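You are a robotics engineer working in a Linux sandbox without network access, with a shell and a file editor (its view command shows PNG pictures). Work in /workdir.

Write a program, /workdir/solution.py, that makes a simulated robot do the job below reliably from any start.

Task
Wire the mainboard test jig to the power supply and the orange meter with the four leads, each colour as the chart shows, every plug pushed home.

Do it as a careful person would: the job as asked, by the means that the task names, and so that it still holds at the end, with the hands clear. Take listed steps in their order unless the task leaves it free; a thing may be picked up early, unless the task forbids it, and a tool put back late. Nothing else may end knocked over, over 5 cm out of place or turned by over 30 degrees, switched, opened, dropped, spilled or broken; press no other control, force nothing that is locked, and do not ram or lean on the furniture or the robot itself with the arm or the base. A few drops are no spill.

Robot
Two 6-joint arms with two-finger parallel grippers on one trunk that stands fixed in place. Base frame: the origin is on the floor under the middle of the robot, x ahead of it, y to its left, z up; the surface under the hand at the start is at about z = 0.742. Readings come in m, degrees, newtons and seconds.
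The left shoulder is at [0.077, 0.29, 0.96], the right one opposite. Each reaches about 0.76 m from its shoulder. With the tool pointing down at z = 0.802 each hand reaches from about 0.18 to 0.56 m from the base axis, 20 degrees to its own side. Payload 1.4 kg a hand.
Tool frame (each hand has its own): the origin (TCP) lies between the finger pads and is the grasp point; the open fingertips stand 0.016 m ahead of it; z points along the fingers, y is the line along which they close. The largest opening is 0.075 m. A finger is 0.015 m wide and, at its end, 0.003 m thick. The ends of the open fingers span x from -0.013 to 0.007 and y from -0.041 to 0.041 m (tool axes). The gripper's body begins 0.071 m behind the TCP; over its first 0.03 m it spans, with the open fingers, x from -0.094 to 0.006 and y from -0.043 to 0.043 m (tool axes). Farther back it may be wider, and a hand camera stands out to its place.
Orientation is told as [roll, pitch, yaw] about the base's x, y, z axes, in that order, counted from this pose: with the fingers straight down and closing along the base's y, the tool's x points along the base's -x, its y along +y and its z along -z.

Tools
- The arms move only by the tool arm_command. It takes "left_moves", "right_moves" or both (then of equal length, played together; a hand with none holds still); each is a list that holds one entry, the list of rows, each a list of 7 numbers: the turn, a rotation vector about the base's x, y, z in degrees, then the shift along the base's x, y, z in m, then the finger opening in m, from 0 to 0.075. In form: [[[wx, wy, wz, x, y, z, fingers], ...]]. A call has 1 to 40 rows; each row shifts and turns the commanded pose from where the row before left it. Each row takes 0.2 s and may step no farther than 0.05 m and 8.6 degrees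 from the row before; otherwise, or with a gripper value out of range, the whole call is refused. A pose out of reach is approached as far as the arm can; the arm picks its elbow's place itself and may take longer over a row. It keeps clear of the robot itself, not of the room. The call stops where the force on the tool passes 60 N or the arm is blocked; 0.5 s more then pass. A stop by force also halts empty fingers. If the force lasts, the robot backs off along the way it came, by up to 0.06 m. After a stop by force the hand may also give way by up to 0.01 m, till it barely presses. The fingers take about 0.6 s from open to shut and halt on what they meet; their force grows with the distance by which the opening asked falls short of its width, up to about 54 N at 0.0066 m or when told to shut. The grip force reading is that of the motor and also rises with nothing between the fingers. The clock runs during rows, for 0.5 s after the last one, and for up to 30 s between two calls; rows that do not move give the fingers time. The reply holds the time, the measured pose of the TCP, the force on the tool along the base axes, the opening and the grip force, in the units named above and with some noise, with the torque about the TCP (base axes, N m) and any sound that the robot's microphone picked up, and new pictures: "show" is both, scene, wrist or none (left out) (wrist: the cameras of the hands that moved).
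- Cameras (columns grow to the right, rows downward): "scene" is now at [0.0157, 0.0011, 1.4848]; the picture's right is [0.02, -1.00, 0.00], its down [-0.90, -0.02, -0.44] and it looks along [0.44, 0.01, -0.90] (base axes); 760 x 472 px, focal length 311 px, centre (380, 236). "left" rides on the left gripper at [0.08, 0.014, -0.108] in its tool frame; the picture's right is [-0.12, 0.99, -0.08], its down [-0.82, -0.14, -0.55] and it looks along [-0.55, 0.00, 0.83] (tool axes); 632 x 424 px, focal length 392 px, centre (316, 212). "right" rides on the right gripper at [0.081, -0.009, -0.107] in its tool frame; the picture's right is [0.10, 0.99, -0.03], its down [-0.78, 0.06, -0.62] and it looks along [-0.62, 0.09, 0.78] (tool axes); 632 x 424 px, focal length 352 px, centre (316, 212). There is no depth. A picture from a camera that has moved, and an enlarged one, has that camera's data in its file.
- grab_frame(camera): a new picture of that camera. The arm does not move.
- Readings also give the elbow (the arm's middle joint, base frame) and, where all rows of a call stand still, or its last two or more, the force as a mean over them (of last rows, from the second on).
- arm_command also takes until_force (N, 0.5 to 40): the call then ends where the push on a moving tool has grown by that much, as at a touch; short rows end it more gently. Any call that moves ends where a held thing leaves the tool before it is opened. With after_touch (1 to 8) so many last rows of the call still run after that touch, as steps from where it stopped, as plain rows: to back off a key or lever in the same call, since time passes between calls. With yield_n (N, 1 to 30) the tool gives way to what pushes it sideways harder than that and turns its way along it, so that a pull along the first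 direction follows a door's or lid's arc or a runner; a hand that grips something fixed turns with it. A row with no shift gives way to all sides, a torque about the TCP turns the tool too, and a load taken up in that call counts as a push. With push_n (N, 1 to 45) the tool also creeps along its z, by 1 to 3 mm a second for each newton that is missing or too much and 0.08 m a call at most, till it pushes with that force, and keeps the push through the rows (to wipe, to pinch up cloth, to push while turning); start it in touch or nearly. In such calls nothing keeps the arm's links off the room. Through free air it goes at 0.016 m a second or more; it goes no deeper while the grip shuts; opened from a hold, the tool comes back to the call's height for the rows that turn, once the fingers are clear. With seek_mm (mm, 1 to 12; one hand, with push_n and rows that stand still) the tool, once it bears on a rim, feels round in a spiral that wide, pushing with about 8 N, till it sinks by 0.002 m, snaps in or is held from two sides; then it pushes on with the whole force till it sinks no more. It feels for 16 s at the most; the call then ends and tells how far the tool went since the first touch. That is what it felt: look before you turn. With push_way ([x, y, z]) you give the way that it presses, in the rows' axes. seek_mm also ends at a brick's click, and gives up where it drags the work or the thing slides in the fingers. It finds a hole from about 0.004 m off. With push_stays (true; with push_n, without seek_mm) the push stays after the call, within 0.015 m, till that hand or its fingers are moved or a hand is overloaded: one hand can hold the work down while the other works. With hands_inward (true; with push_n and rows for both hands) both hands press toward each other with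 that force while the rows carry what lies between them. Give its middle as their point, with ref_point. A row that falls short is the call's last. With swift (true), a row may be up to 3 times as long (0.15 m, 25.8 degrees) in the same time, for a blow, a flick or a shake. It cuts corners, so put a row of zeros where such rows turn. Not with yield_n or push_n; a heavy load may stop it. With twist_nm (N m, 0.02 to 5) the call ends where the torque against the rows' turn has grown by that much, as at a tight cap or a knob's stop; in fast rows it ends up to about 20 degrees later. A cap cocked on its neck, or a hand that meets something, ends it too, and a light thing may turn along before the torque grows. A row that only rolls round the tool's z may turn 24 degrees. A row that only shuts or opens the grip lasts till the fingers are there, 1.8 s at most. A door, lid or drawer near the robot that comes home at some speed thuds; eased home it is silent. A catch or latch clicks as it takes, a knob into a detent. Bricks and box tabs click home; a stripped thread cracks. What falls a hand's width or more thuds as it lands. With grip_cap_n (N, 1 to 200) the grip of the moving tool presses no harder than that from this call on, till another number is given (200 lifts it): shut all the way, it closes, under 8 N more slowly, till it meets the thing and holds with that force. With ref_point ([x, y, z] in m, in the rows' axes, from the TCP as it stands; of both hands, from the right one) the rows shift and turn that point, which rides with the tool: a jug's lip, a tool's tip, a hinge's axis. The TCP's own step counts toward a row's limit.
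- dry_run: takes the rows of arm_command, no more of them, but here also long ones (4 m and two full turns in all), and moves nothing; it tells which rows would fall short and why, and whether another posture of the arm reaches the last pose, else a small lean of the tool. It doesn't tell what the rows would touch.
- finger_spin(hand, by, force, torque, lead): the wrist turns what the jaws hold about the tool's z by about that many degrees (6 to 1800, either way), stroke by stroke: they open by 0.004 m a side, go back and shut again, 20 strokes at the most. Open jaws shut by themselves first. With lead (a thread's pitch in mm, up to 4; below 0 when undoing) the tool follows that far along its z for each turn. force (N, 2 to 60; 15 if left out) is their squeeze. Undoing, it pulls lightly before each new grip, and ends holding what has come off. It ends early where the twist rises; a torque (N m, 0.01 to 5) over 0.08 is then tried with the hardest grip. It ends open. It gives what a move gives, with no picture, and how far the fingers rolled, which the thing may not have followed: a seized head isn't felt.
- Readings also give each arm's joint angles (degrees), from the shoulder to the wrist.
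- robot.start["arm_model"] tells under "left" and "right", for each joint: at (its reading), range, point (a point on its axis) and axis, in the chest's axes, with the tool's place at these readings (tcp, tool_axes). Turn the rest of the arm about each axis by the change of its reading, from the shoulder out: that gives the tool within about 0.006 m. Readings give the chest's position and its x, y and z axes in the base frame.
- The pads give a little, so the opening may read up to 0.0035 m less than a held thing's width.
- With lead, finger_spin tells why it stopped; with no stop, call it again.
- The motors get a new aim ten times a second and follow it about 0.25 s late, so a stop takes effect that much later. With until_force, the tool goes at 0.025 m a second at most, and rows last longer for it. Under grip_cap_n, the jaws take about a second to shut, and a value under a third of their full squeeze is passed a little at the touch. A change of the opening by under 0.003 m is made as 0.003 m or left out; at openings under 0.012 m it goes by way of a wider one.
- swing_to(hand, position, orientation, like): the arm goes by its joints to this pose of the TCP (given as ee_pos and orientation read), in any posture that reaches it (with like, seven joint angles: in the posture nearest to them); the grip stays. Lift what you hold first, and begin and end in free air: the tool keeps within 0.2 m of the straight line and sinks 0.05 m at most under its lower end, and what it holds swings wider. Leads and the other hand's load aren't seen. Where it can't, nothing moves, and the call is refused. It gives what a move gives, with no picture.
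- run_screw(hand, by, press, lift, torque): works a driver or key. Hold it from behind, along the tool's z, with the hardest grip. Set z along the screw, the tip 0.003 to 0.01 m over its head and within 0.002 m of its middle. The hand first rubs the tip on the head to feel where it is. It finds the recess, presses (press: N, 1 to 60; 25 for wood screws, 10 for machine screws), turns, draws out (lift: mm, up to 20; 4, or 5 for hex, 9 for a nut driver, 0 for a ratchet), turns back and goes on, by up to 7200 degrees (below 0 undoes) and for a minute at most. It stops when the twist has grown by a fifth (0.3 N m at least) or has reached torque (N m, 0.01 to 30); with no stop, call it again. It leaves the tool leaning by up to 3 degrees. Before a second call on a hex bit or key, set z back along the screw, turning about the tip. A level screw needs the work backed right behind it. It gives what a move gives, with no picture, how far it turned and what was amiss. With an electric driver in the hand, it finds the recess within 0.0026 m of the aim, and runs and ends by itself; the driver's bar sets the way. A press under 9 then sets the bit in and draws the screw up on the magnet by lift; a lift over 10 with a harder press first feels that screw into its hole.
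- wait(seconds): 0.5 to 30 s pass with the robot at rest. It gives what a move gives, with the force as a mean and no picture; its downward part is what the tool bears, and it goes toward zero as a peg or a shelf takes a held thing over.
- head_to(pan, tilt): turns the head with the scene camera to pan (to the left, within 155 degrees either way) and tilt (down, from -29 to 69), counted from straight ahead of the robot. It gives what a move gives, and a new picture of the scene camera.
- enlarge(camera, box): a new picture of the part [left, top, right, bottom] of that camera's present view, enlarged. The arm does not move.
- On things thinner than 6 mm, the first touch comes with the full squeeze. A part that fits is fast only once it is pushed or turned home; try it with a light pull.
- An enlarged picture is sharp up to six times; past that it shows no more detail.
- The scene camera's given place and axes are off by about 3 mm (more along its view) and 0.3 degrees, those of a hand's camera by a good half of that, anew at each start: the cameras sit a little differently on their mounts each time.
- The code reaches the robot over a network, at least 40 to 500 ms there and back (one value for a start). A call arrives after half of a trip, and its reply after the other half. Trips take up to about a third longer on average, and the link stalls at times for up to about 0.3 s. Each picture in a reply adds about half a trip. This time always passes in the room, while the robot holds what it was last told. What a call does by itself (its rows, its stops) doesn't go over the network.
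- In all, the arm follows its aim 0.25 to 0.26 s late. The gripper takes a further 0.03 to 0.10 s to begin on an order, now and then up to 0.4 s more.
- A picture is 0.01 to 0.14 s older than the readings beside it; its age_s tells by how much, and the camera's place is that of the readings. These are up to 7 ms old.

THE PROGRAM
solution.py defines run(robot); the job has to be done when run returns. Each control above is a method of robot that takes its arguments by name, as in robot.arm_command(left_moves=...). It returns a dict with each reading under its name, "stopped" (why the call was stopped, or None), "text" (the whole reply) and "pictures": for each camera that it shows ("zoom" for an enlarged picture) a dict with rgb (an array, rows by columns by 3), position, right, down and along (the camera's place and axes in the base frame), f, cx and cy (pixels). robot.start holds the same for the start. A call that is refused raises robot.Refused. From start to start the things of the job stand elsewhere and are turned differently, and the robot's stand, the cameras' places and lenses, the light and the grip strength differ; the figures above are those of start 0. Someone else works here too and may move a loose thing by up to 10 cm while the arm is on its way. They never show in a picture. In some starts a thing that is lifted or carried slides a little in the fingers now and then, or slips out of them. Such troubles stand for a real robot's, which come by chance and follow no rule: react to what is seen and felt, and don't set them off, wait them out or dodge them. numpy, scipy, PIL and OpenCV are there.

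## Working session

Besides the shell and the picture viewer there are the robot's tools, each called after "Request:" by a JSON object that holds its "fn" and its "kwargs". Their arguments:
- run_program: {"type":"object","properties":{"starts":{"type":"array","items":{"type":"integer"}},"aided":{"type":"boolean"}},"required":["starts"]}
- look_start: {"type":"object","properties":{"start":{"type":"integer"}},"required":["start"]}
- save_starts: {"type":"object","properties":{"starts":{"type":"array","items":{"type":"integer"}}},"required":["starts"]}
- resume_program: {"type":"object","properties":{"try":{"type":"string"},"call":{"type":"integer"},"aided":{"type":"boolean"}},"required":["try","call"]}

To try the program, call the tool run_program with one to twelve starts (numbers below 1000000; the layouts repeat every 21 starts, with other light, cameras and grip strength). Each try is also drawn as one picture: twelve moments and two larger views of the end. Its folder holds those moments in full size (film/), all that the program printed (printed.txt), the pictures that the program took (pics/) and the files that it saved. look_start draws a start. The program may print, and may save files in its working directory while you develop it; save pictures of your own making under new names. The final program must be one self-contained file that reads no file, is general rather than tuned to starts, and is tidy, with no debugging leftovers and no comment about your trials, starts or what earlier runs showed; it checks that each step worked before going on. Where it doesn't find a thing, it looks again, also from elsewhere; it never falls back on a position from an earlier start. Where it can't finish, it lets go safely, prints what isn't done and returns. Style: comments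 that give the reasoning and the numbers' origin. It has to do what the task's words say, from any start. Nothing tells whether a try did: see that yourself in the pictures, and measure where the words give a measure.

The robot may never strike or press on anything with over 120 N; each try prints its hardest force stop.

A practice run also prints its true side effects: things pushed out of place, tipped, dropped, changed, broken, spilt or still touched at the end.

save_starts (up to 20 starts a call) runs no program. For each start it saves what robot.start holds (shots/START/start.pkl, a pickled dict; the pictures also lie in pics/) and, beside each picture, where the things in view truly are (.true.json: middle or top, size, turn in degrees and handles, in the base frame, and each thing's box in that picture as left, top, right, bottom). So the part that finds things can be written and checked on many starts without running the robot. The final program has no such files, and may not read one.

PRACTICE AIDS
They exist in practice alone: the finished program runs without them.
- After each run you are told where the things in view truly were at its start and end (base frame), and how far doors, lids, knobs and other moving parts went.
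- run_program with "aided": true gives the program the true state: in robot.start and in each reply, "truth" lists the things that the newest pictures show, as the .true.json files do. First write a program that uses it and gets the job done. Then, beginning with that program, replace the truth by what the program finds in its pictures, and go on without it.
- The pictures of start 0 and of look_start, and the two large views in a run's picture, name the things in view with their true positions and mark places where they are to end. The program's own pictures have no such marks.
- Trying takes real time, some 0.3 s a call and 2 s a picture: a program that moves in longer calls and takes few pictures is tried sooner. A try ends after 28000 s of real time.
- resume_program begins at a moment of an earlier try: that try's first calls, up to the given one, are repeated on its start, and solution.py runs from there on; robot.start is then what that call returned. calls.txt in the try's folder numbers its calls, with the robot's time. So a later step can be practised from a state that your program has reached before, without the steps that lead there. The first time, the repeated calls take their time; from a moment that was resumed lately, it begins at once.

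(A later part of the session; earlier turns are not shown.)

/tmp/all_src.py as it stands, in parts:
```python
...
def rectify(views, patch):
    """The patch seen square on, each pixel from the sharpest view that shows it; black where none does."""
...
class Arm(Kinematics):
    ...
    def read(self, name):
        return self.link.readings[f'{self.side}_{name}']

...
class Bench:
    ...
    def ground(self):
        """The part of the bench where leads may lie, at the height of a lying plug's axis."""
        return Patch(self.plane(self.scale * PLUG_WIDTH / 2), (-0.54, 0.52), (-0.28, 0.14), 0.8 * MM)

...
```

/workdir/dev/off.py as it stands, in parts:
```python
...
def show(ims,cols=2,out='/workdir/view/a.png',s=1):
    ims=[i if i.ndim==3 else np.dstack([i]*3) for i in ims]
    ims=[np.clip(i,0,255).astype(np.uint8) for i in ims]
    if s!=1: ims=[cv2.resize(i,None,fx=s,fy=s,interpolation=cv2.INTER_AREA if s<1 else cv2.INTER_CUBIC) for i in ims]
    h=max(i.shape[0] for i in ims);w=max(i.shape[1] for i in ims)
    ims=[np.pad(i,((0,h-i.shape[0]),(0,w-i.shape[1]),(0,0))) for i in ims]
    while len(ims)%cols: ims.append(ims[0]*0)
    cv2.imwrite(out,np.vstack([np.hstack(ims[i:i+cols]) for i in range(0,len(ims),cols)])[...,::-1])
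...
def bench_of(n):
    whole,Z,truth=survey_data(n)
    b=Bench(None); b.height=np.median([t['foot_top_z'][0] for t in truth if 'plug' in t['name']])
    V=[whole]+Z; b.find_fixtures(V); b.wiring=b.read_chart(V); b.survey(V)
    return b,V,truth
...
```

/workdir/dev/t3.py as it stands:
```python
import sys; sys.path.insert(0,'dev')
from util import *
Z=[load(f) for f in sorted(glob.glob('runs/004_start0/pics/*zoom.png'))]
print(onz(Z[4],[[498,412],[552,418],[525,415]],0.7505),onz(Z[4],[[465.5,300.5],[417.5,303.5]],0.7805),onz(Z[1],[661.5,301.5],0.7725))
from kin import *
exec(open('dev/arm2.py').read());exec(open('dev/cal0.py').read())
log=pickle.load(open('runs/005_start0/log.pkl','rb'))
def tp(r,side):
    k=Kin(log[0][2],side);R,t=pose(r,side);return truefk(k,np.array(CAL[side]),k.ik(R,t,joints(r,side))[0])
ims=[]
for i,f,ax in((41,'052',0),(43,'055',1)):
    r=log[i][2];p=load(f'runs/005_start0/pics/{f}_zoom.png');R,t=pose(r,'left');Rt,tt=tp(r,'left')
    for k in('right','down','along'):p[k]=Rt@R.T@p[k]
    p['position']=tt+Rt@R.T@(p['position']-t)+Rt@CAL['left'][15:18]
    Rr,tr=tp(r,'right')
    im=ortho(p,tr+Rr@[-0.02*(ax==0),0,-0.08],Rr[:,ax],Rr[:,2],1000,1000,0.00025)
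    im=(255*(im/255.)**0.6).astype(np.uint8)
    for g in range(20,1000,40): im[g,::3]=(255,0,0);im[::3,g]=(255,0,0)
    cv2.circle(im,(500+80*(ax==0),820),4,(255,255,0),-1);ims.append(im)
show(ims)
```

```bash
cd /workdir && cat src/f_plan.py src/g_calib.py src/h_hold.py; cat dev/devlib.py dev/d6.py mk.sh ins.py hang.py ed.py
```

```text
# ---------------------------------------------------------------- keeping clear

def hand_shape(opening):
    """Spheres (tool frame) that cover the gripper, measured from its outline in pictures.

    Their radii include a margin that grows away from the fingertips, as the effect of a wrong lean does."""
    depths = np.array([16, 10, 3, -4, -12, -20, -28, -36, -43, -50]) * MM
    heels = np.interp(-depths, np.array([-16, 33.5, 43.5, 49]) * MM, np.array([-5.5, -54.5, -74.5, -94]) * MM)
    thicknesses = np.interp(-depths, np.array([-16, 3, 20, 35, 50]) * MM, np.array([3, 7, 13, 20, 28]) * MM)
    spheres = [(x, side * (opening / 2 + thickness), z, 0)
               for z, heel, thickness in zip(depths, heels, thicknesses)
               for x in np.linspace(heel, 6 * MM, 2 + int(-heel / 0.016)) for side in (-1, 1)]
    spheres += zip(*grid(np.linspace(-0.094, 0.006, 4), np.linspace(-0.045, 0.045, 4), [-0.055, -0.085], [0]))
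    spheres += [(-0.044, 0, z, 0.028) for z in (-0.11, -0.14)]                          # motors
    spheres += [(0.02, 0, -0.122, 0.002), (0.055, 0, -0.122, 0.002), (0.087, 0, -0.12, 0.008)]    # camera and stalk
    spheres = np.array(spheres)
    return spheres[:, :3], spheres[:, 3] + 0.06 * norm(spheres[:, :3] - [0, 0, 0.016])


class Pilot:
    """Finds and takes ways for one arm that touch nothing, while the other arm is parked."""

    def __init__(self, arm, bench):
        self.arm, self.bench = arm, bench
        self.random = np.random.default_rng(0)
        self.colour = None          # of the lead that is being worked on
        self.hold = None            # the tool's frame within the plug's, while the fingers are shut on that lead

    def obstacles(self):
        frame, foot = self.bench.frame, self.arm.foot
        plugs = [Box(Frame.level(plug.middle, plug.azimuth), [-0.02, -0.006, -0.006], [0.015, 0.006, 0.006])
                 for plug in self.bench.plugs if plug.score and plug.colour != self.colour]
        return self.bench.devices() + plugs + [
            Box(frame, [-2, -2, -1], [2, 2, 0]),                    # bench top
            Box(frame, [-2, 0.165, 0], [2, 2, 2]),                  # back wall
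            Box(frame, [-2, -2, 0], [-0.6, 2, 2]),                  # side wall with the door and its lever
            Box(frame, [-2, -0.02, 0.56], [2, 2, 2]),               # shelves
            Box(self.bench.chart.frame, [-0.215, 0, -0.1], [0.215, 0.35, 0.005]),
            Box(BASE, BASE_PLATE.low, BASE_PLATE.high + 0.018),     # with the gap that the robot keeps from itself
            Box(BASE, [-0.2, -0.07, 0], [0.02, 0.07, 2]),           # mast and head
            Box(Frame.level(foot, 0), [-0.06, -0.06, -0.2], [0.07, 0.06, 0.05]),                # own shoulder
            Box(Frame.level(foot * [1, -1, 1], 0), [-0.2, -0.08, -0.2], [0.22, 0.08, 0.5])]     # the parked arm

    def spheres(self, q, opening):
        """For each row of joint angles, the centres of spheres that cover the hand, a held pin and the forearm."""
        centres, radii = hand_shape(opening)
        if self.hold:
            centres = np.vstack([centres, self.hold.local([PLUG_LENGTH / 2 + PIN_LENGTH, 0, 0])])
            radii = np.r_[radii, 2 * MM]
        tool, tcp = self.arm.pose(q)
        joints, axes, _, _ = self.arm.chain(q)
        motor = joints[:, 4] - 0.065 * axes[:, 4]       # it stands out along the wrist's yaw axis
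        limb = np.stack([*np.linspace(joints[:, 2], joints[:, 3], 6), joints[:, 4], motor], 1)
        return np.concatenate([tcp[:, None] + centres @ np.swapaxes(tool, 1, 2), limb], 1), np.r_[radii, [0.05] * 8]

    def clearance(self, q, opening):
        """The gap between the arm and the obstacles. If a held lead's other end is in, its slack counts as a gap too."""
        centres, radii = self.spheres(q, opening)
        gaps = [(box.distance(centres) - radii).min(1) for box in self.obstacles()]
        if self.hold:
            gaps.append(self.bench.slack(self.colour, self.arm.pose(q)[1]))
        return np.min(gaps, axis=0)

    def room(self, q, opening):
        """Like `clearance`, but -1 for poses within 3 degrees of a joint's limit."""
        room, reached = np.full(len(q), -1.0), self.arm.slack(q) > 3 * DEG
        if reached.any():
            room[reached] = self.clearance(q[reached], opening)
        return room

    def altitude(self, q):
        """The height of the arm's lowest point over the bench."""
        centres, radii = self.spheres(q, self.arm.opening)
        return (centres[..., 2] - radii).min(1) - self.bench.height

    def leg(self, start, end):
        """Joint angles on which the TCP goes straight while the tool turns as the joints would turn it."""
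        _, _, tool, tcp = self.arm.chain(np.linspace(start, end, 3 + int(np.abs(end - start).max() / (4 * DEG))))
        return self.arm.angles(tool, np.linspace(tcp[0], tcp[-1], len(tcp)))[1:]

    def go(self, goal, margin=0.02):
        """Go straight if that is free, else by way of a point that is sought ever farther from the middle."""
        arm, start = self.arm, self.arm.q
        ends = np.array([start, goal])
        margin = min(margin, self.clearance(ends, arm.opening).min() - 2 * MM)
        floor = min(ARCH_HEIGHT, *self.altitude(ends)) - 0.02
        for spread in np.linspace(0, 1, 150):
            middle = arm.chain(ends).tcp.mean(0) + spread * self.random.normal([0, 0, 0.1], [0.12, 0.12, 0.06])
            via = arm.angles(arm.chain(ends.mean(0) + spread * self.random.normal(0, 0.4, 6)).tool, middle)
            path = np.vstack([self.leg(start, via), self.leg(via, goal)])
            if (np.abs(np.diff(path, axis=0)).max() < 12 * DEG and
                    arm.slack(path).min() > min(0, arm.slack(start) - DEG) and
                    self.altitude(path).min() > floor and self.clearance(path, arm.opening).min() > margin):
                return arm.move(path)
        raise Failed(f'no free way was found for the {arm.side} arm')

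    def raised(self, q):
        """The pose straight over q that is above the arches of the leads, or as near to that as there is room."""
        tool, tcp = self.arm.pose(q)
        rises = np.linspace(0, max(ARCH_HEIGHT - self.altitude(q[None])[0], 0), 10)
        poses = self.arm.solve(tool, tcp + np.outer(rises, UP))
        room = self.room(poses, self.arm.opening)
        return poses[np.argmin(np.r_[room[1:] > np.clip(room[0] - 2 * MM, 0, 0.01), False])]

    def hop(self, goal):
        """Go up, over and down: a cable that is met from above gives way, but one met from the side is dragged along."""
        for pose in (self.raised(self.arm.q), self.raised(goal)):
            if min(np.abs(pose - self.arm.q).max(), np.abs(pose - goal).max()) > 2 * DEG:
                self.go(pose)
        self.go(goal)


# ---------------------------------------------------------------- calibration

def calibrate_mount(arm):
    """Shift the hand camera's place so that it sees the open fingertips, dark against the wall, where they are."""
    tool = arm.frame()
    # A tip's rounded end lies 1.6 mm outside the pad's face.
    tips = tool.world([[5 * MM, side * (arm.read('grip_width') / 2 + 1.6 * MM), 16 * MM] for side in (-1, 1)])
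    rays = []
    for tip in tips:
        view = arm.look(tip, 1200)[-1]
        grey = cv2.GaussianBlur(cv2.cvtColor(view.rgb, cv2.COLOR_RGB2GRAY), (0, 0), 1)
        per_mm = view.focal * MM / norm(tip - view.frame.origin)
        near = pixels_of(np.ones_like(grey))
        near = near[norm(near - view.pixel(tip)) < 8 * per_mm]
        shades = grey[near[:, 1], near[:, 0]]
        finger = near[shades <= (np.percentile(shades, 1) + np.median(shades)) / 2]
        from_end = finger @ unit(view.pixel(tip - MM * tool.axes[:, 0]) - view.pixel(tip))
        rays.append(view.ray(finger[from_end < from_end.min() + 1.2 * per_mm].mean(0)))
    shift = least_squares(lambda x: np.cross((tips - view.frame.origin) / MM - x, rays).ravel(), np.zeros(3)).x * MM
    print('mount', shift @ tool.axes * 1e3)
    if norm(shift) < 12 * MM:       # more than that is no mounting error but something dark behind the fingers
        arm.mount = Frame(arm.mount.origin + shift @ tool.axes, arm.mount.axes)


def features(views, patch):
    """SIFT features of a flat surface seen square on: their places, angles and descriptors."""
    grey = cv2.cvtColor(rectify(views, patch), cv2.COLOR_RGB2GRAY)
    keys, descriptors = cv2.SIFT_create(contrastThreshold=0.02).detectAndCompute(grey, None)
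    return patch.world(np.reshape([key.pt for key in keys], (-1, 2))), [key.angle * DEG for key in keys], descriptors


def match(view, patch, reference):
    """Pixels of `view` that show the reference features of a patch, and those features' places."""
    margin = np.array([-0.04, 0.04])        # an uncalibrated hand camera is off by up to this much
    low, high = patch.frame.local(patch.world([[0, patch.shape[0]], [patch.shape[1], 0]]))
    points, angles, descriptors = features([view], Patch(patch.frame, [low[0], high[0]] + margin,
                                                         [low[1], high[1]] + margin, patch.pitch))
    places, known_angles, known = reference
    if min(len(points), len(places)) > 10:
        pairs = [(a.queryIdx, a.trainIdx) for a, b in cv2.BFMatcher().knnMatch(descriptors, known, 2)
                 if a.distance < 0.85 * b.distance and
                 abs(wrapped(angles[a.queryIdx] - known_angles[a.trainIdx])) < 25 * DEG]
        if len(pairs) > 10:
            seen, meant = np.transpose(pairs)
            _, agree = cv2.findHomography(patch.pixel(points[seen]), patch.pixel(places[meant]), cv2.RANSAC, 3)
            agree = agree[:, 0] > 0
            if agree.sum() > 10:
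                return view.pixel(points[seen[agree]]), places[meant[agree]]
    return np.zeros((0, 2)), np.zeros((0, 3))


def viewpoints(pilot, count=14):
    """Poses, as unlike each other as can be found, from which the hand camera has the jig or the meter in view."""
    arm, bench, random = pilot.arm, pilot.bench, pilot.random
    sockets = [bench.sockets[name].panel for name in SOCKET_NAMES[3:]]
    targets = random.choice([panel.world([0, 0.06, 0]) for panel in sockets], 4000)
    pitch, yaw, roll = random.uniform([110, -30, -100], [210, 30, 100], (len(targets), 3)).T * DEG
    tool = arm.chain(np.c_[azimuth_of(targets - arm.foot), pitch, np.zeros((len(targets), 2)), yaw, roll]).tool
    # The fingers fill the picture's lower half, so the target is put 25 degrees off the tool's axis.
    sight = arm.mount.origin + np.outer(random.uniform(0.2, 0.28, len(targets)), turn([0, 1, 0], -25 * DEG) @ UP)
    q = arm.solve(tool, targets - apply(tool, sight))
    q = q[pilot.room(q, arm.WIDEST) > 0.035]
    chosen = [arm.PARK]
    for _ in range(count):
        chosen.append(q[norm(q[:, None] - chosen).min(1).argmax()])
    return sorted(chosen[1:], key=lambda pose: pose[5])


def calibrate(pilots, bench):
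    """Fit both arms' errors and the bench's height so that all cameras agree on the flat, printed surfaces."""
    scale, meter = bench.scale, bench.sockets['meter COM'].panel
    surfaces = [Patch(bench.plane(scale * JIG_HEIGHT), (-0.135, 0.135), (-0.028, 0.014), 0.5 * MM),
                Patch(meter, (-0.035, 0.035), (-0.012, 0.118), 0.5 * MM),
                Patch(bench.plane(scale * 35 * MM), (-0.105, 0.105), (0.03, 0.1), 0.5 * MM),     # the mainboard
                bench.chart]
    views = bench.photograph(np.vstack([patch.points()[::20, ::20].reshape(-1, 3) for patch in surfaces]))
    references = [features(views, patch) for patch in surfaces]
    shots = []
    for index, pilot in enumerate(pilots):
        for goal in viewpoints(pilot):
            pilot.go(goal, margin=0.035)
            view = pilot.arm.look()[0]
            pixels, places = zip(*[match(view, *surface) for surface in zip(surfaces, references)])
            surface = np.repeat(range(len(surfaces)), [len(found) for found in pixels])
            shots.append((index, pilot.arm.q, view, np.vstack(pixels), np.vstack(places), surface))
        pilot.go(pilot.arm.PARK, margin=0.035)
    fit_errors([pilot.arm for pilot in pilots], bench, shots)


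def fit_errors(arms, bench, shots):
    """Each feature lies on its ray from the scene camera. The unknowns are the arms' errors and how far along the rays the
    surfaces lie: all of them together, each of the meter, the mainboard and the chart, and the chart's two slopes."""
    spread = np.r_[ERROR_SPREAD, ERROR_SPREAD, 0.012, 0.003, 0.003, 0.02, 0.02, 0.05]

    def unpack(x):
        x = x * spread
        return ERROR_MEAN + x[:-6].reshape(2, -1), x[-6:]

    def misses(x):
        errors, (stretch, *own, sideways, upward) = unpack(x)
        poses = [arm.pose(np.array([shot[1] for shot in shots]), error) for arm, error in zip(arms, errors)]
        result = []
        for i, (index, _, view, pixels, places, surface) in enumerate(shots):
            slopes = (surface == 3) * (bench.chart.frame.local(places)[:, :2] @ [sideways, upward] - 0.2 * upward)
            places = places + (places - bench.eye) * (stretch + np.r_[0, own][surface] + slopes)[:, None]
            view.frame = Frame(poses[index][1][i], poses[index][0][i]) @ arms[index].mount
            result.append(view.pixel(places) - pixels)
        return np.vstack(result)

    # The model holds to about a pixel, so a picture counts as 10 such measurements at most.
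    share = np.concatenate([np.full(len(shot[3]), 10 / (len(shot[3]) + 20)) for shot in shots])
    x = np.zeros(len(spread))
    for tolerance in (50, 8, 3):
        weights = np.sqrt(share / (1 + (norm(misses(x)) / tolerance) ** 2))[:, None]
        x = least_squares(lambda x: np.r_[(weights * misses(x)).ravel(), x], x, method='lm', ftol=1e-4).x
    errors, (stretch, *rest) = unpack(x)
    print('cal', np.median(norm(misses(x))), stretch, np.array(rest), np.round(x, 1))
    for arm, error in zip(arms, errors):
        arm.error = error
    bench.height += stretch * (bench.height - bench.eye[2])


# ---------------------------------------------------------------- ways of holding and inserting a plug

JAW_GAP = 26 * MM           # the opening round a 12 mm plug: more than the arm errs by, and little room is taken
HOVER = 0.06                # the height from which the hand comes straight down, and to which it lifts

# `pin` is the frame of a plug that is home: its origin is the body's middle, and x points into the socket.
Insertion = namedtuple('Insertion', 'cost pilot hold pin')


def hold_at(lean, camera_ahead, back, thickness):
    """The tool's frame within that of a thing that lies on the bench (x toward its pin, z up).

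    The fingers lean toward the pin, and their tips rest on the bench, `back` behind the thing's middle."""
    axes = turn([0, 1, 0], -lean) @ np.diag([1.0, -1, -1] if camera_ahead else [-1.0, 1, -1])
    tips = np.array([[-12.5, 0, 16], [0, 0, 16], [6, 0, 16]]) * MM @ axes.T      # heel, middle and toe of a fingertip
    return Frame([-back - tips[1, 0], 0, -tips[:, 2].min() - thickness / 2], axes)


def insertions(pilot, name, toward):
    """For each hold with which this arm can bring a plug home in the socket, the best roll about the pin.

    `toward` is the direction in which the cable will leave."""
    arm, bench, panel = pilot.arm, pilot.bench, pilot.bench.sockets[name].panel
    # Leaning farther, the gripper's heel (29 degrees) or its camera (50) would meet the bench at the pick.
    leans = [(lean, True) for lean in range(29, -2, -6)] + [(lean, False) for lean in range(50, -1, -10)]
    rolls = np.arange(-180, 180, 4) * DEG
    pins = panel.axes @ turn(UP, rolls) @ np.transpose([[0, 0, -1], [-1, 0, 0], [0, 1, 0]])
    home = panel.world(bench.scale * PLUG_LENGTH / 2 * UP)
    spare = np.array([6, 6, 10, 20, 20, 12]) * DEG      # by this much the joints are aimed farther for the push
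    options = []
    for lean, camera_ahead in leans:
        hold = hold_at(lean * DEG, camera_ahead, (4 if 'supply' in name else 1) * MM, bench.scale * PLUG_WIDTH)
        poses = [arm.solve(pins @ hold.axes, home + pins @ (hold.origin - [out, 0, 0]))
                 for out in (0, PIN_LENGTH + 12 * MM)]
        room = np.min([pilot.room(q, PLUG_WIDTH + 3 * MM) for q in poses], axis=0)
        # Wanted are room, a straight wrist, range to spare, and that the cable falls away from the hand.
        cost = (np.maximum(8 * MM - room, 0) / (6 * MM)) ** 2 + poses[0][:, 4] ** 2
        cost += (np.minimum(arm.slack(poses[0], spare), 0) / (8 * DEG)) ** 2
        if 'supply' in name:        # the camera should face the panel
            cost += 0.5 * rolls ** 2 + 1.5 * camera_ahead
        else:
            cost += 0.4 * (1 - pins @ hold.axes[:, 2] @ toward)
        best = cost.argmin()
        if room[best] > -4 * MM:
            options.append(Insertion(cost[best], pilot, hold, Frame(home, pins[best])))
    return options


def can_take(pilot, hold, middles, azimuths):
    """Which of these lying plugs the hand can come down on with that hold."""
    axes = turn(UP, azimuths)
    poses = [pilot.arm.solve(axes @ hold.axes, middles + axes @ hold.origin + height * UP) for height in (6 * MM, HOVER)]
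    return np.min([pilot.room(q, JAW_GAP) for q in poses], axis=0) > 0



import pickle,time,sys,types
np.set_printoptions(precision=4,suppress=True,linewidth=250,legacy='1.25')
class Rec:
    def __init__(s,robot): s.r=robot; s.log=[('start',{},s.strip(robot.start))]; s.Refused=robot.Refused; s.start=robot.start; s.last=robot.start; s.base=0
    def strip(s,r):
        r=dict(r); r['pictures']={c:{k:v for k,v in p.items() if k!='rgb'} for c,p in r.get('pictures',{}).items()}; return r
    def __getattr__(s,n):
        if n.startswith('__'): raise AttributeError(n)
        def f(**k):
            r=getattr(s.r,n)(**k); s.log.append((n,k,s.strip(r))); s.last=r
            if r.get('heard') or r.get('stopped'): print('  [%d] heard'%(len(s.log)-1+s.base),r.get('heard'),'stopped',r.get('stopped'))
            if 'out of reach' in r.get('text',''): print([l for l in r['text'].split(chr(10)) if 'reach' in l])
            return r
        return f
    def save(s): pickle.dump(s.log,open('log.pkl','wb'))
def _mod():
    m=types.ModuleType('solmod'); m.__dict__.update(globals()); m.__name__='solmod'; sys.modules['solmod']=m
    for v in list(globals().values()):
        if isinstance(v,type) and v.__module__==__name__: v.__module__='solmod'
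    Link.__getstate__=lambda s:{'x':0}
def keep(rb,name,state):
    _mod(); pickle.dump(state,open(name+'.pkl','wb')); print('KEPT',name,'at call',len(rb.log)-1+rb.base,'t',round(rb.last.get('time',0)),'cpu',round(time.process_time()))
def back(rb,path):
    _mod(); st=pickle.load(open(path,'rb')); st.link.robot=rb; st.link.readings=rb.start; return st
def true_plug(rb,near,cam='scene'):
    T=[t for t in rb.last.get('truth',[]) if 'plug' in t['name']]
    return min(T,key=lambda t:norm(t['centre']-near)) if T else None
def plug_of(b,col,i): return sorted([p for p in b.plugs if p.colour==col],key=lambda p:b.frame.local(p.middle)[0])[i]
def tp(rb,near,cam='scene'):
    r=rb.grab_frame(camera=cam); t=true_plug(rb,near)
    return t
RESUME=None
STEPS=20
def run(robot):
    global dangle
    rb=Rec(robot); d0=dangle; snaps=[0]
    def dangle(pilot,spot):
        d0(pilot,spot); r=rb.head_to(pan=0,tilt=45); im=r['pictures']['scene']['rgb']
        cv2.imwrite('hang_%d_%d.jpg'%(sum(job.tries.values()),snaps[0]%2),np.uint8(im)[...,::-1]); snaps[0]+=1
    try:
        if RESUME: job=back(rb,RESUME[0]); rb.base=RESUME[1]
        else:
            job=Job(rb); job.prepare(); job.survey(); keep(rb,'s0',job)
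        for i in range(STEPS):
            if not job.open_sockets(): break
            job.step(); keep(rb,'s%d'%sum(job.tries.values()),job)
        print('OPEN',job.open_sockets())
    except Exception:
        import traceback; print(traceback.format_exc()[-900:])
    finally:
        rb.save(); print(' '*3000)
cd /workdir; cat src/*.py dev/devlib.py dev/$1.py > solution.py; python3 -m pyflakes solution.py 2>/dev/null | head
import sys,re,glob,os
import numpy as np
# compact view of a run's output: insertion traces are folded into one line each
for R in sys.argv[1:]:
    print('==',R); cur=[]
    def flush():
        global cur
        if not cur: return
        out='';prev=None
        for a,f,d,p,F in cur:
            kind='t' if f==0 else 's' if f==2.5 else 'u' if f==1.5 else 'p'
            if kind!=prev: out+=' |'+kind+(('(%.0f)'%p[1]) if kind=='s' else ('(%.1f,%.1f)'%(a[1],a[2])) if kind=='p' else ('F%d/%d'%(-last[4][0],last[1])) if kind=='u' else '')
            out+=' %.1f'%p[0] if kind=='s' else ' %.0f'%p[0]; prev=kind; last=(a,f,d,p,F)
        print('    ',out[:int(os.environ.get('W',260))]); cur=[]
    for l in open(R+'/printed.txt'):
        if l.startswith('    press'):
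            v=[float(x) for x in re.findall(r'-?\d+\.?\d*',l)]
            cur.append((v[:3],v[3],v[4],v[5:8],v[8:11])); continue
        if 'heard snap stopped None' in l: continue
        if re.match(r'\s*$|mount|cal|  touch|   task',l): continue
        flush()
        if l.startswith('  grip'): print('   g%.1f'%(float(l.split()[1])*1e3),end='')
        elif l.startswith('  ring'): print(' r'+l.split()[2]+l[l.rindex('['):-1].replace('  ',' '),end='')
        elif l.startswith('KEPT'): print(' <'+l.split()[1]+'@'+l.split()[4]+'> ',end='')
        else: print(l.rstrip().replace('array','')[:200])
    flush()
exec(open('/workdir/dev/off.py').read())
import re
ims=[]
for R in sys.argv[1:]:
    log=pickle.load(open(R+'/log.pkl','rb')); job=load_job(sorted(glob.glob(R+'/s*.pkl'))[0]); b=job.bench
    D=[[float(x) for x in re.findall(r'-?\d+\.?\d*',l)] for l in open(R+'/printed.txt') if l.startswith('  dangle')]
    H=[i for i,l in enumerate(log) if l[0]=='head_to']
    fs=sorted(glob.glob(R+'/pics/*scene.png'),key=lambda f:int(os.path.basename(f).split('_')[0]))[-len(H):]
    sel=[(i,f) for i,f in zip(H,fs) if log[i][1]['tilt']==45]
    for k,((i,f),d) in enumerate(zip(sel,D)):
        if k%2==0: continue
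        s=list(log[i-1][1])[0][:-6]; a=job.pilots[s=='right'].arm; a.link.readings=log[i-1][2]
        spot=b.frame.world([d[0],d[1],0.035])+d[2:5]
        P=Patch(Frame(spot,b.frame.axes),(-0.13,0.13),(-0.13,0.13),0.0012); im=rectify([loadview(f)],P)
        cv2.circle(im,(108,108),42,(0,255,0),1); cv2.circle(im,tuple(P.pixel(a.frame().origin).astype(int)),3,(255,0,255),-1)
        cv2.putText(im,'%s up%.0f bz%.0f'%(s[0],np.degrees(np.arcsin(a.frame().axes[2,2])),d[7]*100),(2,14),0,0.55,(255,255,255),2); ims.append(im)
show(ims[:40],8)
def sub(f,a,b):
    f='/workdir/src/'+f+'.py'; s=open(f).read(); assert s.count(a)==1,(f,a,s.count(a)); open(f,'w').write(s.replace(a,b))
def between(f,a,b,new):
    f='/workdir/src/'+f+'.py'; s=open(f).read(); i=s.index(a); j=s.index(b,i) if b else len(s); open(f,'w').write(s[:i]+new+s[j:])
```

View /workdir/start0/pics/000_scene.png

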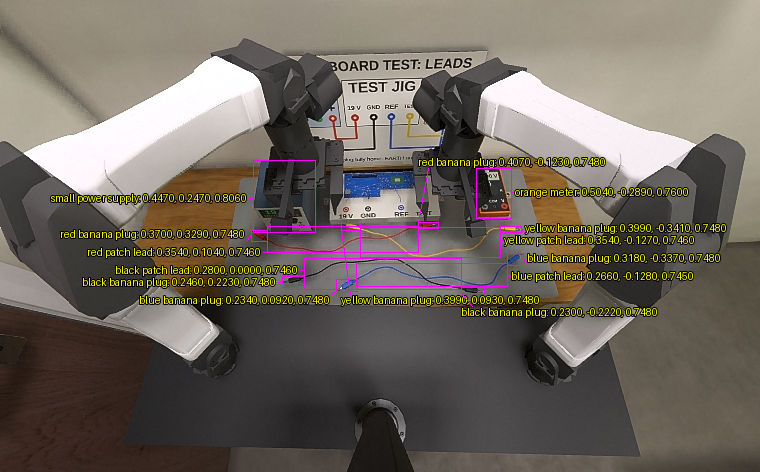

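```bash
cd /workdir && cat dev/off.py t3.py t4.py surv.py; ls runs | tail -12; ls runs/032_start5 | head -50
```

```text
import sys,json,glob,os,pickle,time
import numpy as np, cv2
np.set_printoptions(precision=4,suppress=True,linewidth=220)
_src=''.join(open(f).read() for f in sorted(glob.glob('/workdir/src/*.py')))
open('/tmp/all_src.py','w').write(_src)
exec(compile(_src,'/tmp/all_src.py','exec'))
def loadpic(f):
    p=json.load(open(f[:-4]+'.json')); p['rgb']=cv2.imread(f)[...,::-1].copy(); return p
def loadview(f): return View(loadpic(f))
def show(ims,cols=2,out='/workdir/view/a.png',s=1):
    ims=[i if i.ndim==3 else np.dstack([i]*3) for i in ims]
    ims=[np.clip(i,0,255).astype(np.uint8) for i in ims]
    if s!=1: ims=[cv2.resize(i,None,fx=s,fy=s,interpolation=cv2.INTER_AREA if s<1 else cv2.INTER_CUBIC) for i in ims]
    h=max(i.shape[0] for i in ims);w=max(i.shape[1] for i in ims)
    ims=[np.pad(i,((0,h-i.shape[0]),(0,w-i.shape[1]),(0,0))) for i in ims]
    while len(ims)%cols: ims.append(ims[0]*0)
    cv2.imwrite(out,np.vstack([np.hstack(ims[i:i+cols]) for i in range(0,len(ims),cols)])[...,::-1])
def survey_data(n,run='020'):
    d=f'/workdir/runs/{run}_start{n}'
    Z=[loadview(f) for f in sorted(glob.glob(d+'/pics/*zoom.png'))]
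    whole=loadview(sorted(glob.glob(d+'/pics/*scene.png'))[-1])
    log=pickle.load(open(d+'/log.pkl','rb'))
    return whole,Z,log[4][2]['truth']
def shot_truth(n):
    j=json.load(open(glob.glob(f'/workdir/shots/{n%21}/**/*scene*.true.json',recursive=True)[0])); return j if isinstance(j,list) else j.get('things',j)
def bench_of(n):
    whole,Z,truth=survey_data(n)
    b=Bench(None); b.height=np.median([t['foot_top_z'][0] for t in truth if 'plug' in t['name']])
    V=[whole]+Z; b.find_fixtures(V); b.wiring=b.read_chart(V); b.survey(V)
    return b,V,truth
def overlay(b):
    P=b.ground(); im=np.full(P.shape+(3,),200.0)
    for c,m in b.maps.items(): im+=m[...,None]*(np.array(LEAD_COLOURS[c])*140-im)
    im=np.uint8(im)
    for p in b.plugs:
        a=P.pixel(p.middle).astype(int);e=P.pixel(p.middle+0.04*heading(p.azimuth)).astype(int)
        cv2.line(im,tuple(a),tuple(e),(0,160,0),2);cv2.putText(im,'%.2f'%p.score,tuple(a+[0,-15]),0,0.8,(150,0,150),2)
    return im
class FakeRobot:
    class Refused(Exception): pass
    def __init__(s,n): s.start=pickle.load(open(f'/workdir/shots/{n%21}/start.pkl','rb'))
def fake_arm(n,side):
    class A(Arm):
        fq=Arm.PARK
        @property
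        def q(s): return s.fq
        def move(s,path,rest=0): s.path=path; s.fq=path[-1]
    return A(Link(FakeRobot(n)),side)
def scat(x,y,c=None,w=270,h=170,yr=None,line=False):
    im=np.full((h,w,3),255,np.uint8);x=np.asarray(x);y=np.asarray(y);y0,y1=(y.min(),y.max()) if yr is None else (np.median(y)-yr,np.median(y)+yr)
    P=np.c_[10+(w-20)*(x-x.min())/(np.ptp(x)+1e-9),h-14-(h-28)*(y-y0)/(y1-y0+1e-9)].astype(int)
    for i,p in enumerate(P): cv2.circle(im,tuple(p),3,(220,0,0) if c is None or c[i] else (0,0,220),-1)
    if line: cv2.polylines(im,[P.astype(np.int32)],False,(0,0,0))
    cv2.putText(im,'x %.2f..%.2f y %.2f..%.2f'%(x.min(),x.max(),y0,y1),(3,11),0,0.38,(0,0,0));im[-1]=0;im[:,-1]=0;return im
def bench_any(n):
    if n!=10: return bench_of(n or 21)[0]
    V=[loadview(f) for f in sorted(glob.glob(f'/workdir/runs/021_start10/pics/*.png'))[3:12]]
    b=Bench(None);b.height=0.741;b.find_fixtures(V);b.wiring=b.read_chart(V);b.survey(V);return b
def benches():
    if not os.path.exists('/tmp/benches.pkl'):
        B=[bench_any(n) for n in range(11)]
        for b in B: b.views=None
        pickle.dump(B,open('/tmp/benches.pkl','wb'))
    return pickle.load(open('/tmp/benches.pkl','rb'))
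import types
def load_job(path):
    m=types.ModuleType('solmod'); m.__dict__.update(globals()); sys.modules['solmod']=m
    return pickle.load(open(path,'rb'))
def sights(R):
    fs=sorted(glob.glob(R+"/pics/*.png"),key=lambda f:int(os.path.basename(f).split("_")[0]))
    return [(a,b) for a,b in zip(fs,fs[1:]) if ('left' in a or 'right' in a) and 'zoom' in b][4:]
def surveys(R):
    G=[];cur=None
    for f in sorted(glob.glob(R+'/pics/*.png'),key=lambda f:int(os.path.basename(f).split('_')[0])):
        if 'scene' in f: cur=[f]; G.append(cur)
        elif 'zoom' in f and cur is not None: cur.append(f)
        else: cur=None
    return [g for g in G if len(g)>2]
exec(open('/workdir/dev/off.py').read())
for n in map(int,sys.argv[1:]):
    b=bench_any(n); job=Job.__new__(Job); job.bench=b; job.wiring=b.wiring; job.tries=dict.fromkeys(SOCKET_NAMES,0); job.random=np.random.default_rng(0)
    job.pilots=[Pilot(fake_arm(n,s),b) for s in ('left','right')]
    print('==',n); t=time.time()
    T=min([t for name in job.open_sockets() for t in job.tasks(name)],key=lambda t:t.cost); print(T.name,time.time()-t)
    if T.insertion:
        p=T.insertion.pilot; job.turn_to(T.plug.colour); p.arm.opening=JAW_GAP
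        p.hop(p.arm.reach((Frame.level(T.plug.middle,T.plug.azimuth)@T.insertion.hold).moved(HOVER*UP))); p.hold=T.insertion.hold; p.arm.opening=0
        dangle(p,T.pivot); dangle(p,job.landing(T.name)); p.hold=None
    for name in ('supply -','supply +','meter COM','meter V'):
        job.turn_to(job.wiring[name]); b.plugs=[]
        o=sorted([o for p in job.pilots for o in insertions(p,name,-b.frame.axes[:,0])],key=lambda o:o.cost)
        print(name,[(x.pilot.arm.side[0],'AB'[int(x.hold.axes[0,0]<0)]+'%.0f'%np.degrees(np.arcsin(x.hold.axes[0,2])),'%.1f'%x.cost) for x in o[:4]])
exec(open('/workdir/dev/off.py').read())
n=8;b=bench_any(n); b.plugs=[]; pickle.dump(b,open('/tmp/b8.pkl','wb'))
name='supply -'; panel=b.sockets[name].panel; print(panel.origin,panel.axes[:,2])
for s in ('left','right'):
  p=Pilot(fake_arm(n,s),b); arm=p.arm
  rolls = np.arange(-180, 180, 4) * DEG
  pins = panel.axes @ turn(UP, rolls) @ np.transpose([[0, 0, -1], [-1, 0, 0], [0, 1, 0]])
  home = panel.world(b.scale * PLUG_LENGTH / 2 * UP)
  for ca in (True,False):
    for lean in (50,40,29,17,5,-5,-15,-25):
      if ca and lean>29: continue
      hold=hold_at(lean*DEG,ca,0.004,0.012)
      poses=[arm.solve(pins @ hold.axes, home + pins @ (hold.origin - [out, 0, 0])) for out in (0,0.028)]
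      sl=np.min([arm.slack(q) for q in poses],0)
      G=np.min([[ (bx.distance(c)-r).min(1) for bx in p.obstacles()] for c,r in [p.spheres(q,0.015) for q in poses]],0)
      sc=np.minimum(sl/DEG-3,G.min(0)*1e3+4); i=sc.argmax()
      print(s,'AB'[1-ca],lean,'roll',round(rolls[i]/DEG),'slack %.0f'%(sl[i]/DEG),'room %.0f'%(G.min(0)[i]*1e3),'box',G[:,i].argmin(),np.degrees(poses[0][i]).round())
exec(open('/workdir/dev/off.py').read())
# usage: surv.py RUN steps(comma) [scale] [cols]
R=sys.argv[1]; steps=[int(x) for x in sys.argv[2].split(',')]; s=float(sys.argv[3]) if len(sys.argv)>3 else 0.5
G=surveys(R); n=len(glob.glob(R+'/s*.pkl')); first=min(int(os.path.basename(f)[1:-4]) for f in glob.glob(R+'/s*.pkl')); G=G[-n:]
ims=[]
for k in steps:
    b=load_job(R+'/s%d.pkl'%k).bench; P=b.ground(); im=rectify([loadview(f) for f in G[k-first]],P)
    for p in b.plugs:
        cv2.circle(im,tuple(P.pixel(p.middle+0.04*heading(p.azimuth)).astype(int)),5,(0,255,0) if p.score else (255,0,255),-1)
    cv2.putText(im,'s%d'%k,(10,100),0,1.5,(255,0,255),3); ims.append(im[50:])
show(ims,int(sys.argv[4]) if len(sys.argv)>4 else 2,s=s)
027_start3
028_start3
029_start3
030_start0
030_start1
030_start4
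030_start6
030_start8
031_start0
032_start0
032_start5
032_start7
calls.txt
film
film.png
hang_10_0.jpg
hang_10_1.jpg
hang_12_0.jpg
hang_12_1.jpg
hang_17_0.jpg
hang_17_1.jpg
hang_19_0.jpg
hang_19_1.jpg
hang_1_0.jpg
hang_1_1.jpg
hang_4_0.jpg
hang_4_1.jpg
hang_5_0.jpg
hang_5_1.jpg
hang_6_0.jpg
hang_6_1.jpg
hang_7_0.jpg
hang_7_1.jpg
hang_8_0.jpg
hang_8_1.jpg
hang_9_0.jpg
hang_9_1.jpg
log.pkl
pics
printed.txt
s0.pkl
s1.pkl
s10.pkl
s11.pkl
s12.pkl
s13.pkl
s14.pkl
s15.pkl
s16.pkl
s17.pkl
s18.pkl
s19.pkl
s2.pkl
s20.pkl
s3.pkl
s4.pkl
s5.pkl
s6.pkl
s7.pkl
s8.pkl
s9.pkl
solution.py
```

```bash
cd /workdir && cat > /tmp/l.py <<'E'
exec(open('/workdir/dev/off.py').read())
ims=[]
for n in range(11):
    if n==10: continue
    b,V,t=bench_of(n or 21); P=b.ground(); im=rectify(V,P); cv2.putText(im,'%d'%n,(10,100),0,1.5,(255,0,255),3); ims.append(im[50:])
show(ims,3,s=0.45)
E
python3 /tmp/l.py
```

```text
(no output)
```

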